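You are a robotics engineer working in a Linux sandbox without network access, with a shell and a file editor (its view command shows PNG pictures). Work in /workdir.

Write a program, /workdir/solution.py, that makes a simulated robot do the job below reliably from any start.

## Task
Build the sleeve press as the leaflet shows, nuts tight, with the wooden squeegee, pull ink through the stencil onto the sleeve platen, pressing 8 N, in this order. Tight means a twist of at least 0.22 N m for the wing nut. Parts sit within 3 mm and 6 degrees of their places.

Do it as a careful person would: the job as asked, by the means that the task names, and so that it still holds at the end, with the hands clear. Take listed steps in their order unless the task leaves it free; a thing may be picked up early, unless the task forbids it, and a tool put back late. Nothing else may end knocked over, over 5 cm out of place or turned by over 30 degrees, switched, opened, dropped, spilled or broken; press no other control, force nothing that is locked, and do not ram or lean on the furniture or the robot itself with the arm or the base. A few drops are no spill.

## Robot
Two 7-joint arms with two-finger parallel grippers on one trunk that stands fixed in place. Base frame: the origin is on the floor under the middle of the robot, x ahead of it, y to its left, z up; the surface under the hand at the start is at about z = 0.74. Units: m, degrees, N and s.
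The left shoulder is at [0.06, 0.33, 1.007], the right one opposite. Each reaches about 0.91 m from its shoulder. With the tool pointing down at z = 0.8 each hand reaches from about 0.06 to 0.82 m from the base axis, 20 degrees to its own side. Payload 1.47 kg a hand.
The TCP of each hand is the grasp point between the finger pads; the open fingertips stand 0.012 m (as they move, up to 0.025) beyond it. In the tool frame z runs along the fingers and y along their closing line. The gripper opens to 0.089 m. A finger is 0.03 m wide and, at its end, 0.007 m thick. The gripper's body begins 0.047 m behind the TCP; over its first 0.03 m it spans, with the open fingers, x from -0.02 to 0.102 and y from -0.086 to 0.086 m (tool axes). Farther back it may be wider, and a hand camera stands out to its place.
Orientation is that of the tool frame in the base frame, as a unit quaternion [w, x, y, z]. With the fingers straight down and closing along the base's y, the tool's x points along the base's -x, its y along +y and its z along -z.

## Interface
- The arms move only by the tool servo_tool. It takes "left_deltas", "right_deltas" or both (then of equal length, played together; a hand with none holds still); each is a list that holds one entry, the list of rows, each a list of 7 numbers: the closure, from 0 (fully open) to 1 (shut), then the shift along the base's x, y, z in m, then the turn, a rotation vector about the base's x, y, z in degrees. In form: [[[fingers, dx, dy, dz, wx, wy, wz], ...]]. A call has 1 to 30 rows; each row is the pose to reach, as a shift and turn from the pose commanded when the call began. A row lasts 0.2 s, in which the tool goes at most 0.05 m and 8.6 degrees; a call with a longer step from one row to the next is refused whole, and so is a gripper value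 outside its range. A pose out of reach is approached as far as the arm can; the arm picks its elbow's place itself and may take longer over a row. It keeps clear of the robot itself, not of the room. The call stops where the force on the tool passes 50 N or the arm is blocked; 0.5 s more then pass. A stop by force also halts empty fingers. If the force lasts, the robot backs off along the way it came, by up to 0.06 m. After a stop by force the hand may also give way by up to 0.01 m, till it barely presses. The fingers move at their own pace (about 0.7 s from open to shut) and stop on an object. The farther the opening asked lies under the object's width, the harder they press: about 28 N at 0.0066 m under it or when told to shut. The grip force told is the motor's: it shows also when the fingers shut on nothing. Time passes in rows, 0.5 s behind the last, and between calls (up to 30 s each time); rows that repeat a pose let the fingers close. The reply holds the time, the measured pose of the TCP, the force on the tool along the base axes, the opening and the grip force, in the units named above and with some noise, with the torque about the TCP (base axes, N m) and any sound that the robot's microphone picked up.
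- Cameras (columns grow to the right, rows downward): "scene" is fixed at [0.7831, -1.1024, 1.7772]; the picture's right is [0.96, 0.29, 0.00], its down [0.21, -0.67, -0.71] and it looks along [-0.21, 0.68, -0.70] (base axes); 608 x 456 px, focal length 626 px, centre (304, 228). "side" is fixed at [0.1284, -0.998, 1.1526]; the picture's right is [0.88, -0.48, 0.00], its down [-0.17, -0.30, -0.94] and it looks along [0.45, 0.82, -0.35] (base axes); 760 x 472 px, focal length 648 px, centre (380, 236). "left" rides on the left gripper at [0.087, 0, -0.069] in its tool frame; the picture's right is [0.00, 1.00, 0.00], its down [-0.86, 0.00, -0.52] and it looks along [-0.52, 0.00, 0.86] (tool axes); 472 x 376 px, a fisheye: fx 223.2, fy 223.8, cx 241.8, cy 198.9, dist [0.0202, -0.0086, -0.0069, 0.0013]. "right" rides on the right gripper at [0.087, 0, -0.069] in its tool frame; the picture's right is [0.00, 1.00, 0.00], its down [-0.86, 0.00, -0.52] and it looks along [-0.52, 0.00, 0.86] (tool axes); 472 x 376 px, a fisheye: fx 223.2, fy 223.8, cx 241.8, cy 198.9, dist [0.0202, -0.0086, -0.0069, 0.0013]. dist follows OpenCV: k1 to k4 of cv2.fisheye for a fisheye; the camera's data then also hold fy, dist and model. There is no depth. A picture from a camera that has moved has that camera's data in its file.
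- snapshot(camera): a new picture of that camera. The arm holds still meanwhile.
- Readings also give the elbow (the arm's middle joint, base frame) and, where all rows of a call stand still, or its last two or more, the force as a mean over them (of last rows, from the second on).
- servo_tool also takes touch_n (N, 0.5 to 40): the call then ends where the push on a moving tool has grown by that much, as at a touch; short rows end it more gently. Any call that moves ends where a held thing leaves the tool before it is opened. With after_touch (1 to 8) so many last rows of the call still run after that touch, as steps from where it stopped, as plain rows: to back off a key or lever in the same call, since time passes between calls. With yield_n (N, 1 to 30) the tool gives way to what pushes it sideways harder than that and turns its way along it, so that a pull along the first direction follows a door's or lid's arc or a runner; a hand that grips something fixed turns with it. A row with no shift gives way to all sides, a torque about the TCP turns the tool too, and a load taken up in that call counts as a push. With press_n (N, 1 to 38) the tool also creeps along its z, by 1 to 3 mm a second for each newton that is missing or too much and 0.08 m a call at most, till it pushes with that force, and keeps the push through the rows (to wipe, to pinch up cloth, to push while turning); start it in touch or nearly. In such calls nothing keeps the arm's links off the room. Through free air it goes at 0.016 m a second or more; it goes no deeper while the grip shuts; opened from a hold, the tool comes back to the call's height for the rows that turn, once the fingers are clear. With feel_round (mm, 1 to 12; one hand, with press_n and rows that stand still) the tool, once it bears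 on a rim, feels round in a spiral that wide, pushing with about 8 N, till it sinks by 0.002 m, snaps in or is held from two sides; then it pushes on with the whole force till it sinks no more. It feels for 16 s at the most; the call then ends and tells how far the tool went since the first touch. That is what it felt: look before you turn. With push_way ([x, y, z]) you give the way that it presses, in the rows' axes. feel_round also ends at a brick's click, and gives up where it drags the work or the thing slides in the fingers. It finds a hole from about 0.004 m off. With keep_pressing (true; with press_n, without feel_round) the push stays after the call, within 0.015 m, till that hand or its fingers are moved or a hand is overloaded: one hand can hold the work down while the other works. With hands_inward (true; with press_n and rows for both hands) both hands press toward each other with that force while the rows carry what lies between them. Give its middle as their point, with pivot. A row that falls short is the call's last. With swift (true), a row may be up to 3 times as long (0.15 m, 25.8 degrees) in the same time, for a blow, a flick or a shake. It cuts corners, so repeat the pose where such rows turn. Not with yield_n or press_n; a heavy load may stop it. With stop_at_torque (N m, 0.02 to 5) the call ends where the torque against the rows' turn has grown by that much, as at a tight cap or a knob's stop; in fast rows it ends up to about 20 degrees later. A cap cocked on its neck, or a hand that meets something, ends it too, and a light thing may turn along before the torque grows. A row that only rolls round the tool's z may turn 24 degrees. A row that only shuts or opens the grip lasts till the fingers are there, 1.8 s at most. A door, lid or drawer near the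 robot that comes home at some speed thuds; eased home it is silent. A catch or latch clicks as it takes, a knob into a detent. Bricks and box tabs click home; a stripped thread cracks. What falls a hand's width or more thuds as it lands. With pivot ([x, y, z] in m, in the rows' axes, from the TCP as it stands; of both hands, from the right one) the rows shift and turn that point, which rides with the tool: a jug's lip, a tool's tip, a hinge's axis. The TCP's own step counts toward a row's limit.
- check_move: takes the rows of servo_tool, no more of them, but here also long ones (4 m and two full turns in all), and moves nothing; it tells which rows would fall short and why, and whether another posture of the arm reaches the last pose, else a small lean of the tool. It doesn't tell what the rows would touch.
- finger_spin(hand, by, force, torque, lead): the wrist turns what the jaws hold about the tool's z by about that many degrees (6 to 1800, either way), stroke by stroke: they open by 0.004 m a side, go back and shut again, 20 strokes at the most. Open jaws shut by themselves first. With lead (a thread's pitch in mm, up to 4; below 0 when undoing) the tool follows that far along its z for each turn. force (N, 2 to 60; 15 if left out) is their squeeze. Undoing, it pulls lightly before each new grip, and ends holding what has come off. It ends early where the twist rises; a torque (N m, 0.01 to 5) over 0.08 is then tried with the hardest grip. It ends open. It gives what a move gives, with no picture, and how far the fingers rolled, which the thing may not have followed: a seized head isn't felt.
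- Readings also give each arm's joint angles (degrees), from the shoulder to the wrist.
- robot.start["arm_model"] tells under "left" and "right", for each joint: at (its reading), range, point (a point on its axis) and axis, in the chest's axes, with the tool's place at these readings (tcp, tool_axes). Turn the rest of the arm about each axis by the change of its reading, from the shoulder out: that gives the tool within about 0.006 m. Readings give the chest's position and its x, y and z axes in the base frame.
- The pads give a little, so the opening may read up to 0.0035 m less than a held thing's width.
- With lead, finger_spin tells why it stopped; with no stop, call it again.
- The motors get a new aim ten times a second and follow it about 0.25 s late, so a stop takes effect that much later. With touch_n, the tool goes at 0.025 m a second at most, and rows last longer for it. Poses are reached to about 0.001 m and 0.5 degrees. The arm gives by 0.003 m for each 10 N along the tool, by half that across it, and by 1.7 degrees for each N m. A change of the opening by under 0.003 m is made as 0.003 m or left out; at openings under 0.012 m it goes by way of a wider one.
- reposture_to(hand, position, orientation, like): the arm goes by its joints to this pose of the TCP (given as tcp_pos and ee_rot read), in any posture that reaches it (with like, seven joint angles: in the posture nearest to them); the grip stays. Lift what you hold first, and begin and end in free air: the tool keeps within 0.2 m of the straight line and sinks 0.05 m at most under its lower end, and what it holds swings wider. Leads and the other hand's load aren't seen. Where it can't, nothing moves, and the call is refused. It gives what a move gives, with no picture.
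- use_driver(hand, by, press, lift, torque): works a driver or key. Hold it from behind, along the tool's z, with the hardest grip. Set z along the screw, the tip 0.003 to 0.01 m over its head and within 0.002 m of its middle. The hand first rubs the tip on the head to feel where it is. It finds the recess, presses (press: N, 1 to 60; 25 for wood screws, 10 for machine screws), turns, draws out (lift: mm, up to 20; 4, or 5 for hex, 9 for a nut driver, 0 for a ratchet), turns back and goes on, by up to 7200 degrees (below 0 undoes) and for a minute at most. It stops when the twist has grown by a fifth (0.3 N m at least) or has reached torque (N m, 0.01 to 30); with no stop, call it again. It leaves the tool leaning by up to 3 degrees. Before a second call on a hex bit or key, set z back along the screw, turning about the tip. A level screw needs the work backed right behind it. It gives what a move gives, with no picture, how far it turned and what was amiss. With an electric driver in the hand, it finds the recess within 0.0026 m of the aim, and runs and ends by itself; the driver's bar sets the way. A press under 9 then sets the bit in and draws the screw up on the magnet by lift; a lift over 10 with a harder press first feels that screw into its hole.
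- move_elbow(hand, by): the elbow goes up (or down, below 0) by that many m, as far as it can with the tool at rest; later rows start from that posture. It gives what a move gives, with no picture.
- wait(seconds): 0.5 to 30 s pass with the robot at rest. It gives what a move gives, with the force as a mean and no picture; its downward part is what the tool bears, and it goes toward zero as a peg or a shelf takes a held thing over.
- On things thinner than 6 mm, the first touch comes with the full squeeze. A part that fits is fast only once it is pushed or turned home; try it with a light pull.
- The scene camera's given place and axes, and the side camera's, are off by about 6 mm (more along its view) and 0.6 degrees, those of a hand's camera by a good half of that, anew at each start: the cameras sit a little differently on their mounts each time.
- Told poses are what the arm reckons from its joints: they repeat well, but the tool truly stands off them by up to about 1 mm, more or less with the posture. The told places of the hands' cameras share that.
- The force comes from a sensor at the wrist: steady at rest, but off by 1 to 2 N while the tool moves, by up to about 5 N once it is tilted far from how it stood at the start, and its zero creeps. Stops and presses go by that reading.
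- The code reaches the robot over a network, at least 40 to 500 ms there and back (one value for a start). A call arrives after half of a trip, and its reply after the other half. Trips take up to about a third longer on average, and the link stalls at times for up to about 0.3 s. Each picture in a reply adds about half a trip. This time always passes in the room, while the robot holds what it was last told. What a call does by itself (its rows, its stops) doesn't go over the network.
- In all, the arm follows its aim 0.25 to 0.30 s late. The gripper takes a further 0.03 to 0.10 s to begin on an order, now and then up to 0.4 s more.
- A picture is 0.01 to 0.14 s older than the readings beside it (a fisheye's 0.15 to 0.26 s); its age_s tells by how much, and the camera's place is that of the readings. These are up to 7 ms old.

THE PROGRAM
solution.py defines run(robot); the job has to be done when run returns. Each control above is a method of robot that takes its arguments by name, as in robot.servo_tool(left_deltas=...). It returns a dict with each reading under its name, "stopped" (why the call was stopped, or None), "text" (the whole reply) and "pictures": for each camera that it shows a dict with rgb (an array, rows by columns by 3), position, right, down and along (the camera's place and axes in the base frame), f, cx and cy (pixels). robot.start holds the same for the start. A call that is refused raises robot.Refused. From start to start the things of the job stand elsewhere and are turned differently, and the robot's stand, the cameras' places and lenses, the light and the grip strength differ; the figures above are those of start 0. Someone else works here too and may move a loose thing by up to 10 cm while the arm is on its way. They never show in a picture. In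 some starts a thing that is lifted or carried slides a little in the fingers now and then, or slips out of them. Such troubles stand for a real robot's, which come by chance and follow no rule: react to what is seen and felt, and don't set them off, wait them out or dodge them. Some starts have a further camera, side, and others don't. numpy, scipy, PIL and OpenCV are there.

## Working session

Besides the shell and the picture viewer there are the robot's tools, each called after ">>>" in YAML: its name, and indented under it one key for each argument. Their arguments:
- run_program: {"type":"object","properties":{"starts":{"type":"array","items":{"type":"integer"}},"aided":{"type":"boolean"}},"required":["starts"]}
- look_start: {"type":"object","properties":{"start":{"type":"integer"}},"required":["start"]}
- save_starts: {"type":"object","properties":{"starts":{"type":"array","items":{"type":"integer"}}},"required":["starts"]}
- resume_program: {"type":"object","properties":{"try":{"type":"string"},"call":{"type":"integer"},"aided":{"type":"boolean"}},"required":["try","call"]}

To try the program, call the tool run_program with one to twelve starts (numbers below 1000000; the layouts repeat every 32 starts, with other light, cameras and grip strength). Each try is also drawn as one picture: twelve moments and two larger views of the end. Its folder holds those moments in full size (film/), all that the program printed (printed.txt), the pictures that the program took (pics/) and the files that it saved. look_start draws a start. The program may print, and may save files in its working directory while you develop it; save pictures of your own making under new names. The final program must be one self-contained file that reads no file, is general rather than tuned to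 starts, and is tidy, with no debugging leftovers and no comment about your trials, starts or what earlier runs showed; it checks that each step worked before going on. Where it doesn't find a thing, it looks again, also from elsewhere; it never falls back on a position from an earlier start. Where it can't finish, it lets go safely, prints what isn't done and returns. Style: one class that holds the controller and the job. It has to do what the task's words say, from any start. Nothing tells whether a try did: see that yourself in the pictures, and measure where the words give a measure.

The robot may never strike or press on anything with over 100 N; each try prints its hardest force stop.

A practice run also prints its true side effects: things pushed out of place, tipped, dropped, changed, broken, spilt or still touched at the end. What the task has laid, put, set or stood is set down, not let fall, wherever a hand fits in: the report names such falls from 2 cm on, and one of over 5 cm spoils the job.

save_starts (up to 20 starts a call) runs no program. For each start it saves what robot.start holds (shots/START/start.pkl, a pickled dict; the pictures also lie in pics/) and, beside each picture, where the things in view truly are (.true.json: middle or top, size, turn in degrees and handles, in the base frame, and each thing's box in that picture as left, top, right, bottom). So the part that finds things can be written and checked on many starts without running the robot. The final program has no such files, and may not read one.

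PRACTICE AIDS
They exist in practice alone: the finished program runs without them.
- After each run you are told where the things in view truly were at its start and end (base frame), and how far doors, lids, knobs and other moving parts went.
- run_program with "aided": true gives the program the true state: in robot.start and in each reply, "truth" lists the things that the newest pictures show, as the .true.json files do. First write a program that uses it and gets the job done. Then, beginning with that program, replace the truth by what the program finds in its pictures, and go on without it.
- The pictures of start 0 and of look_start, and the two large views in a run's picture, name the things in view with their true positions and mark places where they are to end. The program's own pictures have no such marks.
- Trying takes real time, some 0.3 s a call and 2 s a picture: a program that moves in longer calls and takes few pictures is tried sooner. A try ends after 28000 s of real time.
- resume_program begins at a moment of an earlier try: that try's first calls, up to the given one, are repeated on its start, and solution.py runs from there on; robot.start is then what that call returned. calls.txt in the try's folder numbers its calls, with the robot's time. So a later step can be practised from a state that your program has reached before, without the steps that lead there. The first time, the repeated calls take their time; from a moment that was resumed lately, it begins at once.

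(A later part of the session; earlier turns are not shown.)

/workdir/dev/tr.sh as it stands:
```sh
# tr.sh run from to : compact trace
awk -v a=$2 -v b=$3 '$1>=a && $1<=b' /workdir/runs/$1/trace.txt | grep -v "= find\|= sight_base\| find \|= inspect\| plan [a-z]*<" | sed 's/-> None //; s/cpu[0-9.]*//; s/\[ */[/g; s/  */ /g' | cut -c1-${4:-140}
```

```bash
cd /workdir/dev
grep -h SETBACK ../runs/031_start426/trace.txt | cut -c1-110 | head -17; t=$(grep 'SETBACK washer' ../runs/031_start426/trace.txt | head -1 | awk '{print $1}'); bash tr.sh 031_start426 $(python -c "print($t-35)") $(python -c "print($t+60)") 150 | grep -v "genexpr\|untangle\|SETBACK" | head -28
```

```text
 219.2 #108  SETBACK spacer DROP
 468.4 #248  SETBACK washer the grip missed
 493.7 #265  SETBACK washer the grip missed
 517.8 #282  SETBACK washer the grip missed
 574.6 #301  SETBACK washer it lies awkwardly
 601.4 #317  SETBACK washer the grip missed
 627.2 #334  SETBACK washer the grip missed
 651.4 #351  SETBACK washer the grip missed
 659.5 #358  SETBACK washer it lies awkwardly
 686.0 #374  SETBACK washer the grip missed
 696.0 #381  SETBACK washer it is not where it was
 758.1 #405  SETBACK washer it is not where it was
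 776.1 #415  SETBACK washer the grip missed
 800.6 #432  SETBACK washer the grip missed
 808.5 #439  SETBACK washer it lies awkwardly
 836.9 #456  SETBACK nut the grip missed
 876.4 #477  SETBACK nut DROP
 434.5 #228 = sink 813.6 [-0.2 0.3 -0.7] -> 819.2 F [0.2 1.6 0.7] M0.00 w38.1 <104.0 -5.9 49.4|13>
 438.6 #230 = feel_round <103.8 -5.7 50.7|13> 1.7 2.2 -> False F [-2. 2.2 2.4] M0.15 w38.1 <103.4 -5.9 48.0|13>
 441.0 #232 = sink 813.6 [-0.2 0.3 -0.7] -> 814.8 F [-2.4 1.8 3.6] M0.17 w38.1 <103.4 -6.2 45.0|13>
 443.2 #233 = grip 47 F [0.2 0.8 0.2] M0.02 w47.3 <103.4 -6.2 44.7|13>
 443.2 #233 confirm rail<105.0 -0.0 18.0|0> t0
 448.5 #238 refine confirm moved [-0.1 -0.3 -1.5] turn [-0.1 1.1 -0.2] sup 0.68 vs register rail [-1.2 0.5 -1.2] t0
 448.5 #239 = plan -> plan(grasp(right w24 l0 g0) fit><105.0 -105.0 54.0|0> c2.3) F [0.1 0.3 0.3] M0.02 w88.7 
 448.5 #239 pick washer<60.0 -364.4 -9.0|0> t0 grasp(right w24 l0 g0)
 458.0 #243 refine pick moved [-0.3 0.3 -1.1] turn [-0. 0. 0.2] sup 0.69 vs rail washer [-0.6 1.7 -0.8] t0
 465.7 #246 = descend <59.6 -364.1 15.0|0> -> 0.4 F [-0.3 0.1 0.5] M0.01 w32.8 <59.8 -364.2 15.4|0>
 467.0 #247 = grip 14 F [-0.2 0.2 2.7] M0.00 w13.9 <60.0 -364.3 16.6|0>
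 468.4 #248 = grip 33 F [-0.6 0.2 0. ] M0.01 w32.8 <60.0 -364.1 15.5|0>
 468.4 #248 !! pick the grip missed
 470.3 #249 inspect washer<59.7 -364.1 -9.0|0> t0
 477.5 #255 refine fitted moved [0. 0.3 -1.1] turn [0. 0. 1.] sup 0.72 vs rail washer [-0.8 1.9 0.1] t0
 477.5 #255 refine fitted moved [0.1 0.2 -1.7] turn [0.3 6.4 0.4] sup 0.70 vs rail washer [-0.8 1.9 -0.4] t0
 477.5 #255 refine fitted moved [-0.7 -0.8 0.1] turn [0. 0. -0.8] sup 0.34 vs wing nut [-3. 2.8 -6.6] t90
 477.5 #255 refine fitted moved [-0.6 -0.7 0.3] turn [4.4 1.5 -0.3] sup 0.33 vs wing nut [-2.9 2.9 -6.4] t90
 477.5 #255 locate washer ['<58.5 -363.8 -9.0|0> 0.88+0.72', '<2.4 -319.8 -18.0|0> 0.00+0.34']
 477.5 #256 = plan -> plan(grasp(right w24 l0 g0) fit><105.0 -105.0 54.0|0> c2.3) F [-0.4 0.3 0.1] M0.00 w88.7 
 477.5 #256 pick washer<58.5 -363.8 -9.0|0> t0 grasp(right w24 l0 g0)
 483.4 #260 refine pick moved [0.1 0.1 -1. ] turn [-0. 0. 0.1] sup 0.74 vs rail washer [-0.7 2.1 -0.6] t0
 491.1 #263 = descend <58.7 -363.7 15.0|0> -> 0.3 F [-0.5 0.4 0.2] M0.01 w32.8 <58.8 -363.0 15.3|0>
 492.4 #264 = grip 14 F [0.4 1.1 1.9] M0.01 w13.9 <59.3 -362.6 16.5|0>
 493.7 #265 = grip 33 F [-0.4 -0.1 -0.2] M0.01 w32.8 <58.8 -363.6 15.6|0>
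 493.7 #265 !! pick the grip missed
 495.7 #266 inspect washer<58.6 -363.7 -9.0|0> t0
 501.7 #272 refine fitted moved [-0.2 0.1 -1.1] turn [0. 0. 0.3] sup 0.76 vs rail washer [-0.3 1.3 0.1] t0
```

```bash
cd /workdir; wc -l dev/p*.py; cat dev/variant.py
```

```text
  111 dev/p1_geo.py
  197 dev/p2_model.py
  425 dev/p3_vis.py
  262 dev/p4_plan.py
  764 dev/p5_job.py
 1759 total
ATTEMPTS = 7; _CAP = 3000
_rng = np.random.default_rng(_START); _dropped = set()
_P = dict(spacer=.3, rail=.5, washer=.35, nut=.35, fork=.7, riser=.5, platen=.5, pad=.3, screen=.4, squeegee=1)
_pick0 = PressBuilder.pick
def _pick(self, part, grasp):
    _pick0(self, part, grasp)
    if id(part) in _dropped or _rng.random() > _P[part.name]: return
    _dropped.add(id(part)); T = self.tool(); seats = self.seats(part.name) or [frame((64, 0, 0))]
    way = (self.base @ seats[0] @ grasp.in_part - T)[:3, 3] * [1, 1, 0] * _rng.choice([0, _rng.random(), _rng.random()])
    end = self.hover(turned_about(shifted(T, way), T[:3, 3] + way, _rng.normal(0, 3, 3) * (1 if SHAPES[part.name].radius < 90 else .3)))
    if strain(self.shoulder[self.hand], end, self.base) > 4 or self.meets_stand(end): end = T
    self.follow([end]); _note('DROP', part.name, _fmt(self.tool()))
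    self.opening[self.hand] = grasp.width + 5
    try: self.follow([shifted(end, unit(way + 1e-3) * [12, 12, 0])] * 2, shift=6)
    except RuntimeError: pass
    raise RuntimeError('DROP')
PressBuilder.pick = _pick
PressBuilder.screw_down = lambda self, part: None
_attempt0 = PressBuilder.attempt
_out = []
def _attempt(self, name, action, *a):
    try: action(*a); return True
    except (RuntimeError, self.robot.Refused) as e:
        s = str(e); _note('SETBACK', name, s[:150]); _out.append(s if s == 'DROP' else '.'); return False
PressBuilder.attempt = _attempt
def _work(self):
    steps = [('b', self.get_bearings)] + [(n, self.fit, n) for n in LEAFLET for _ in range(STOCK[n])] + [('pull', self.pull), ('away', self.put_away)]
    line = []
    for s in steps:
        _out.clear(); ok = self.persist(*s)
        if _out or not ok: line.append(s[0] + ':' + ''.join(_out).replace('DROP', 'D') + ('' if ok else ' FAILED'))
        if not ok and s[0] in ('b', 'spacer', 'rail'): break
    self.attempt('park', self.park); print(' '.join(line))
PressBuilder.work = _work
```

```bash
cd /workdir; cat dev/p5_job.py | sed -n 1,420p
```

```text
# ---------------------------------------------------------------- the job

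SIDE = {'left': 1, 'right': -1}
STIFFNESS, ATTEMPTS = 6.7, 16
USUAL_POSTURE = [-13, -35, -10, 129, -6, 85, 24]
PRINT_FORCE, SQUEEGEE_WEIGHT = 8, 0.7
STROKE_START, STROKE_END, STENCIL_LEVEL = 64, -74, 32.5
TIGHT_TORQUE, NUT_SEAT, RACK_DEPTH = 0.4, 33, 19
LOOSE, PLACED, FAST, FITTED = range(4)

# The leaflet's steps. For each part: its places in the press frame, its turns there, how far over its place it meets
# the tip of its post and how far over it it may come to rest.
LEAFLET = {
    'spacer': ([(x, y, 0) for x, y in STUDS], range(0, 360, 30), 44, 2.5),
    'rail': ([(105, 0, 18)], (90, 270), 26, 3),
    'washer': ([(x, y, 30) for x, y in STUDS], range(0, 360, 30), 14, 7),
    'nut': ([(x, y, 40) for x, y in STUDS], range(0, 360, 30), 4, 1.5),
    'fork': ([(105, 0, 30)], (90, 270), 9, 6.5),
    'riser': ([(-5, 0, 0)], (0, 180), 26, 2.5),
    'platen': ([(-5, 0, 17)], (0, 180), 9, 2.5),
    'pad': ([(x, y, 0) for x, y in PEGS], range(0, 360, 30), 12, 9),
    'screen': ([(-5, 0, 30)], (0,), 13, 4.5),
}
# How many of each part there are, in the order in which they are easiest to make out.
STOCK = dict(screen=1, rail=1, platen=1, squeegee=1, riser=1, pad=2, fork=1, spacer=2, washer=2, nut=2)
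# How the fingers come down on a part to fasten it: (their opening, the height of their tips, turns of the hand).
FASTENINGS = {'nut': (47, 13.5, (0, 180)), 'fork': (31, 23, (90, 270)), 'pad': (12, 30, range(0, 360, 30))}


class PressBuilder:
    """Controls the robot and does the job. A step that doesn't work out raises RuntimeError and is tried afresh."""

    def __init__(self, robot):
        self.robot = robot
        self.state = dict(robot.start)
        chest = frame(np.array(self.state['chest position']) * 1000, np.transpose(self.state['chest axes']))
        self.shoulder = {hand: apply(chest, np.array(self.state['arm_model'][hand]['point'][0]) * 1000)
                         for hand in SIDE}
        self.opening = dict.fromkeys(SIDE, OPEN)
        self.mount = dict.fromkeys(SIDE, np.eye(4))
        self.hand = 'right'
        self.base = frame((520, 0, 770))
        self.stand = frame((500, 0, TABLE_LEVEL))
        self.parts, self.sought_in_vain = [], []
        self.latest = self.load = self.blank = None
        self.setbacks = 0
        self.random = np.random.default_rng(0)

    def whim(self):
        """A random amount that grows with the setbacks, so that a step isn't tried the same way each time."""
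        return min(self.setbacks, 3) * self.random.random()

    # ------------------------------------------------------------ readings of the working hand

    def reading(self, name):
        return np.array(self.state[f'{self.hand}_{name}'], float)

    def tool(self):
        turn = Rotation.from_quat(np.roll(self.reading('ee_rot'), -1))
        return frame(self.reading('tcp_pos') * 1000, turn.as_matrix())

    def roll(self):
        """How far the wrist is rolled from the middle of its range, counted like a twist."""
        return SIDE[self.hand] * self.reading('joint angles')[6]

    def holds(self, width):
        return max(width - 5, 1.2) < self.reading('width') * 1000 < width + 2.5

    # ------------------------------------------------------------ motion

    def rows(self, poses):
        start = self.tool()
        return [[1 - self.opening[self.hand] / OPEN, *(pose[:3, 3] - start[:3, 3]) / 1000,
                 *rotvec(pose[:3, :3] @ start[:3, :3].T)] for pose in poses]

    def follow(self, poses, shift=45, turn=8.2, **options):
        """Moves through the poses. Returns True if a stop that the options ask for cut it short."""
        poses = [unstretched(self.shoulder[self.hand], pose) for pose in poses]
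        for _ in range(12):
            poses = spaced([self.tool(), *poses], shift, turn)
            self.state.update(self.robot.servo_tool(**{f'{self.hand}_deltas': [self.rows(poses[:30])]}, **options))
            stopped = self.state['stopped']
            if self.latest and self.latest.name in FASTENINGS and re.search('snap|click', self.state['text']):
                self.latest.stage = FAST
            if stopped and 'left the tool' in stopped and not self.load:
                away = [norm((inv(self.tool()) @ pose - np.eye(4)) * [50, 50, 50, 1]) for pose in poses[:30]]
                poses = poses[np.argmin(away):]
            elif stopped and 'asked' not in stopped:
                raise RuntimeError(stopped)
            elif stopped or len(poses) <= 30:
                return bool(stopped)
            else:
                poses = poses[30:]
        raise RuntimeError('the arm makes no headway')

    def step(self, by, **options):
        return self.follow([shifted(self.tool(), by)], **options)

    def spin(self, start, by, pace, **options):
        """Rolls the tool from a pose about that pose's own axis; positive is anticlockwise from above."""
        return self.follow([start @ frame(turn=-UP * by * k / 3) for k in (1, 2, 3)], turn=pace, **options)

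    def grip(self, opening):
        self.opening[self.hand] = max(opening, 0)
        self.follow([self.tool()] * 2)

    def bulk(self, tool):
        """Points of the hand and its load at a tool pose, in the press frame."""
        points = gripper_points(20, 20) + ((self.load.points,) if self.load else ())
        return apply(inv(self.base) @ tool, np.vstack(points))

    def hover(self, tool):
        """The pose lifted to where the hand and its load pass over all parts."""
        return shifted(tool, UP * max(0, SAFE_LEVEL - self.bulk(tool)[:, 2].min()))

    def meets_stand(self, tool):
        points = self.bulk(tool)
        return np.any(points[:, 2] < stand_level(self.stand, points, 20))

    def drawn_back(self, tool, by):
        """The pose moved toward the robot; along the load if that points away from the robot."""
        way = unit(tool[:3, 0] * [1, 1, 0]) if self.load else self.base[:3, 0]
        share = way @ self.base[:3, 0]
        return shifted(tool, -by * (way * np.sign(share) if abs(share) > 0.6 else self.base[:3, 0]))

    def rise(self):
        start = self.tool()
        height = self.hover(start)[2, 3] - start[2, 3]
        if height > 3:
            self.follow([shifted(start, UP * min(h, height)) for h in (3, 8, 16, 30, height)])

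    def travel(self, target, settle=0):
        """Goes up and across to above a pose, round the leaflet's stand."""
        self.rise()
        start, end = self.tool(), self.hover(target)
        for back in range(0, 300, 30):
            first, last = self.drawn_back(start, back), self.drawn_back(end, back * self.meets_stand(end))
            path = [self.hover(pose) for pose in route(self.shoulder[self.hand], first, self.roll(), last)]
            if not any(self.meets_stand(pose) for pose in path):
                break
        self.follow([first] * (2 if back else 0) + path + [end] * (settle + bool(back)))

    def descend(self, target, gentle=6, touch=3):
        """Goes straight down to a pose, slowly at last, unless it touches something. Returns the height left."""
        def left():
            return self.tool()[2, 3] - target[2, 3]

        for level, shift, force in ((gentle, 45, touch + 2), (0, 1.01, touch)):
            if left() > level + 0.2 and self.follow([shifted(target, UP * level)], shift, touch_n=force):
                if left() > level + 3:
                    break
        return left()

    def go_over(self, target):
        """Comes to rest exactly above a pose."""
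        self.travel(target)
        above = unstretched(self.shoulder[self.hand], self.hover(target))
        if norm(self.tool()[:3, 3] - above[:3, 3]) > 6 or norm(rotvec(self.tool()[:3, :3] @ above[:3, :3].T)) > 3:
            raise RuntimeError('the hand does not get there')

    def reaches(self, *targets):
        """Asks the robot whether the hand gets down to each of the poses in turn."""
        poses, roll, start = [], self.roll(), self.tool()
        for target in targets:
            path = route(self.shoulder[self.hand], start, roll, target)
            path = [self.hover(pose) for pose in path[::-6][::-1]] + [target, self.hover(target)]
            poses += [unstretched(self.shoulder[self.hand], pose) for pose in path]
            start, roll = target, winding(self.shoulder[self.hand], target)
        try:
            return 'short' not in self.robot.check_move(**{f'{self.hand}_deltas': [self.rows(poses[:30])]})['text']
        except self.robot.Refused:
            return False

    def tangled(self):
        """Whether the arm has wound round at the shoulder or locked its elbow."""
        joints = self.reading('joint angles')
        return max(abs(joints[0]), abs(joints[2])) > 150 or joints[3] < 25

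    def park(self):
        """Brings the arm out of the other's way, and back to its usual posture if it has got tangled."""
        pose = parked(self.shoulder[self.hand])
        self.travel(pose)
        if self.tangled() or norm((self.tool() - pose)[:3, 3]) > 40:
            turn = np.roll(Rotation.from_matrix(pose[:3, :3]).as_quat(), 1)
            self.state.update(self.robot.reposture_to(hand=self.hand, position=(pose[:3, 3] / 1000).tolist(),
                                                      orientation=turn.tolist(), like=USUAL_POSTURE))

    def untangle(self):
        if self.tangled():
            self.park()

    def use(self, hand):
        if hand != self.hand:
            self.park()
            self.hand = hand

    # ------------------------------------------------------------ looking

    def look(self):
        """A view from the working hand, without its own fingers and their load."""
        reply = self.robot.snapshot(camera=self.hand)
        self.state.update(reply)
        view, tool = make_view(reply['pictures'][self.hand], self.mount[self.hand]), self.tool()
        fingers, rest = gripper_boxes(*[self.reading('width') * 1000] * 2)
        own = [lattice(ranges, 12) for ranges in fingers + rest[:5]] + ([self.load.points] if self.load else [])
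        for points in own:
            paint(view.usable, project(view, apply(tool, points)), 0, 4)
        return view

    def look_from(self, tool):
        options = [self.drawn_back(self.hover(tool), back) for back in range(0, 300, 15)]
        self.travel(next((pose for pose in options if not self.meets_stand(pose)), options[-1]), settle=2)
        return self.look()

    def look_down(self, camera, azimuth):
        """A view with the camera at a place, or as near to it as the arm gets."""
        turn = tool_turn(azimuth)
        return self.look_from(frame(within_reach(self.shoulder[self.hand], camera - turn @ CAMERA), turn))

    def sight(self, tool):
        """Two views from either side of the way down to a pose."""
        above = self.hover(tool)
        return [self.look_from(shifted(above, tool[:3, 1] * [1, 1, 0] * side)) for side in (35, -35)]

    def things(self, without=None):
        return [(SHAPES[part.name], part.pose) for part in self.parts if part is not without and part.pose is not None]

    def ground(self, without=None):
        return height_maps(self.base, self.stand, self.things(without))

    def sight_base(self, views, reaches=(5, 4, 3, 2), guess=None):
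        """Updates the base's pose, which a push may have changed."""
        others = self.things(self.load and self.load.part)
        base, support = max((refine(BASE, start, views, (3, 3, 0.01, 0.01, 0.01, 1), reaches, others)
                             for start in (self.base, guess) if start is not None), key=lambda fit: fit[1])
        if support > 0.3:
            for part in self.parts:
                if part.stage > LOOSE:
                    part.pose = base @ inv(self.base) @ part.pose
            self.base = base

    def side_views(self, offset):
        side = SIDE[self.hand]
        return [self.look_down(apply(self.base, [offset, side * y, 230]), side * 90) for y in (480, 330, 180)]

    def touch_base(self):
        """Feels the height of the base's top."""
        self.opening[self.hand] = 0
        for place in ((-20, 75), (20, 60), (-60, 90)):
            spot = apply(self.base, [place[0], SIDE[self.hand] * place[1], fingertip(0) - 8])
            target = frame(spot, tool_turn(bearing(spot - self.shoulder[self.hand])))
            self.go_over(target)
            if 1 < self.descend(target, 15, 2) < 15:
                level = self.tool()[2, 3] - fingertip(0)
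                self.rise()
                self.opening[self.hand] = OPEN
                return level
        raise RuntimeError('the base is not where it seemed to be')

    def get_bearings(self):
        """Finds the press, calibrates both hand cameras on it and finds the parts."""
        views = []
        for self.hand, side in SIDE.items():
            inward = -30 * side * (1 + self.whim())
            views.append(self.look_down(self.shoulder[self.hand] + [410, inward, 95], 90 * side))
            self.park()
        self.base, views = find_base(views, self.base[2, 3]), []
        self.stand = frame((290, 0, TABLE_LEVEL))
        for hand in ('right', 'left'):
            self.use(hand)
            own = self.side_views(-20 * self.whim())
            middle = within_reach(self.shoulder[hand], apply(self.base, [0, 0, 130]), 610)
            self.travel(frame(middle, self.tool()[:3, :3]))
            for roll in SIDE[hand] * np.array([135, 45, -45, -135]):
                self.spin(self.tool(), roll - self.roll(), 23)
                self.follow([self.tool()] * 2)
                own.append(self.look())
            mount, self.base, _ = calibrate(own, find_base(own[3:], self.base[2, 3]), np.eye(4), 3,
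                                            (14, 12, 10, 8, 5, 4, 3, 2))
            self.base[2, 3] = self.touch_base()
            self.mount[hand], self.base, support = calibrate(own, self.base, mount, 0.01, (4, 3, 2, 2))
            if support < 0.4:
                raise RuntimeError('the press is not made out')
            views += own
        self.stand = find_stand(views, self.base)
        self.parts = [SimpleNamespace(name=name, pose=None, stage=LOOSE, sure=False, stuck=0, fumbled=0, home=None)
                      for name, count in STOCK.items() for _ in range(count)]
        self.take_stock(views)

    def misses_at(self, place):
        """How often a close look has failed to show a part at about this place."""
        return sum(norm((place - other)[:2]) < 45 for other in self.sought_in_vain)

    def take_stock(self, views):
        """Finds all loose parts in views of the whole work place."""
        loose = [part for part in self.parts if part.stage == LOOSE]
        for part in loose:
            part.pose = None
        for name in STOCK:
            sought = [part for part in loose if part.name == name]
            fits = [fit for fit in (locate(name, views, self.ground()) if sought else [])
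                    if fit.agreement > 0.4 and fit.merit > 0.9 + 0.2 * self.misses_at(fit.centre)]
            for part, fit in zip(sought, fits):
                part.pose, part.sure = fit.pose, fit.merit > 1.3 and tilt_of(fit.pose) < 1 and len(RESTS[name]) == 1

    def survey(self):
        """Looks over the whole work place again, from other places than before."""
        views, offset = [], self.random.uniform(-90, 40)
        for hand in sorted(SIDE, key=lambda hand: hand != self.hand):
            self.use(hand)
            self.opening[hand] = OPEN
            views += self.side_views(offset) + [self.look_down(apply(self.base, [offset, 0, 230]), SIDE[hand] * -45)]
        self.sight_base(views, (8, 6, 4, 3, 2), find_base(views, self.base[2, 3]))
        self.take_stock(views)
        self.latest = None

    def close_look(self, part, centre):
        """Looks for a part from close by round a place. Returns the poses that fit, with their merits."""
        shape = SHAPES[part.name]
        self.use(min(SIDE, key=lambda hand: norm(centre - self.shoulder[hand]) - 40 * (hand == self.hand)))
        self.opening[self.hand] = OPEN
        azimuth = bearing(centre - self.shoulder[self.hand]) + self.random.uniform(-20, 20)
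        over = np.append(centre[:2], self.base[2, 3] + 150 + 0.6 * shape.radius)
        views = [self.look_down(over + rot([0, 0, azimuth]) @ [x, y, 0], azimuth)
                 for x, y in ((0, 60), (65 + 0.3 * shape.radius, 0), (0, -60))]
        seats = [self.base @ seat for seat in self.seats(part.name)]
        seats = [seat for seat in seats if norm((seat[:3, 3] - centre)[:2]) < 40]
        fits = [(fit.merit - norm(fit.centre - centre) / 500, fit.pose)
                for fit in locate(part.name, views, self.ground(part), centre, 130, seats)
                if fit.agreement > 0.35 and fit.merit > (0.8 if norm(fit.centre - centre) < 15 else 1)]
        if part.stage == PLACED:
            pose, support = refine(shape, part.pose, views, (3, 3, 5, 8, 8, 15), (6, 4, 3, 2, 2, 1.5),
                                   [(BASE, self.base), *self.things(part)])
            fits += [(0.8 + support, pose)] * bool(support > 0.35)
        return sorted(fits, key=lambda fit: -fit[0])

    def inspect(self, part):
        """Takes a close look for a part round the place where it was last known."""
        shape = SHAPES[part.name]
        centre = apply(part.pose, shape.centre)
        fits = self.close_look(part, centre)
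        if not fits:
            part.pose, part.stage = None, LOOSE
            self.sought_in_vain.append(centre)
            raise RuntimeError('it is not where it was')
        part.pose = fits[0][1]
        part.sure = norm(apply(part.pose, shape.centre) - centre) < 45

    def comb(self, part):
        """Looks closely at one patch of the work place after another until a missing part shows."""
        patches = apply(self.base, box((-125, 60), range(-450, 451, 150), [0]) + self.random.uniform(-30, 30, 3))
        for centre in sorted(patches, key=lambda patch: norm(patch - self.tool()[:3, 3])):
            if fits := self.close_look(part, centre):
                part.pose, part.sure = fits[0][1], False
                return
        raise RuntimeError('it is not to be seen')

    def find(self, name):
        """A part of this name that is still to be fitted, with its pose freshly known."""
        def known():
            return [part for part in sought if part.pose is not None]

        def effort(part):
            way = norm(part.pose[:3, 3] - self.tool()[:3, 3]) + 1000 * (tilt_of(part.pose) > 35) + 600 * self.whim()
            return part.stage == LOOSE, part.stuck, part is not self.latest, way

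        sought = [part for part in self.parts if part.name == name and part.stage < FAST]
        if not known():
            self.survey()
        if not known():
            self.comb(sought[0])
        self.latest = min(known(), key=effort)
        for _ in range(2):
            if not self.latest.sure:
                self.inspect(self.latest)
        return self.latest

    # ------------------------------------------------------------ handling

    def plan(self, part, goals):
        """The best way within reach to bring a part to a goal or, failing that, to a better place to start from."""
        ground = self.ground(part)
        if part.fumbled > 2:
            self.nudge(part, ground)
            raise RuntimeError('it lies awkwardly')
        options = list(grasps(part.name, part.pose, ground))
        fitter = min(SIDE, key=lambda hand: min(norm(goal[:3, 3] - self.shoulder[hand]) for goal in goals))
        spots = [spot for spot in free_spots(part.name, ground)
                 if norm((spot - part.pose[:3, 3])[:2]) > 25 and not self.misses_at(spot)]
        spots.sort(key=lambda spot: (not 260 < norm((spot - self.shoulder[fitter])[:2]) < 660, 60 * self.whim()
                                     + 2 * norm(spot - part.pose[:3, 3]) + norm(spot - goals[0][:3, 3])))
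        plans = []
        for hand, shoulder in self.shoulder.items():
            own = [SimpleNamespace(**{**vars(grasp), 'hand': hand, 'cost': grasp.cost + self.whim()
                                      + strain(shoulder, grasp.tool, self.base) + 0.3 * (hand != self.hand)})
                   for grasp in options]
            own = sorted((grasp for grasp in own if grasp.cost < np.inf), key=lambda grasp: grasp.cost)
            if tilt_of(part.pose) < 35:
                plans += sorted(fittings(shoulder, part.name, own[:150], goals, ground), key=lambda plan: plan.cost)[:8]
            plans += islice(stagings(shoulder, part.name, own, spots, ground), 8)
        for plan in sorted(plans, key=lambda plan: plan.cost + 8 * (plan.goal is None)):
            self.use(plan.grasp.hand)
            if self.reaches(plan.grasp.tool, plan.place):
                part.stuck = 0
                return plan
        part.stuck += 1
        if part.stuck > 1:
            self.nudge(part, ground)
        raise RuntimeError('there is no room for the fingers')

    def nudge(self, part, ground):
        """Pushes a part that the fingers can't get round to where they can."""
        part.sure, part.fumbled = False, 0
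        self.use(min(SIDE, key=lambda hand: norm(part.pose[:3, 3] - self.shoulder[hand])))
        strokes = sorted(nudges(part.name, part.pose, ground), key=lambda stroke: stroke.cost + 0.1 * self.whim()
                         + 0.1 * strain(self.shoulder[self.hand], stroke.start, self.base))
        for stroke in strokes[:8]:
            if self.reaches(stroke.start):
```

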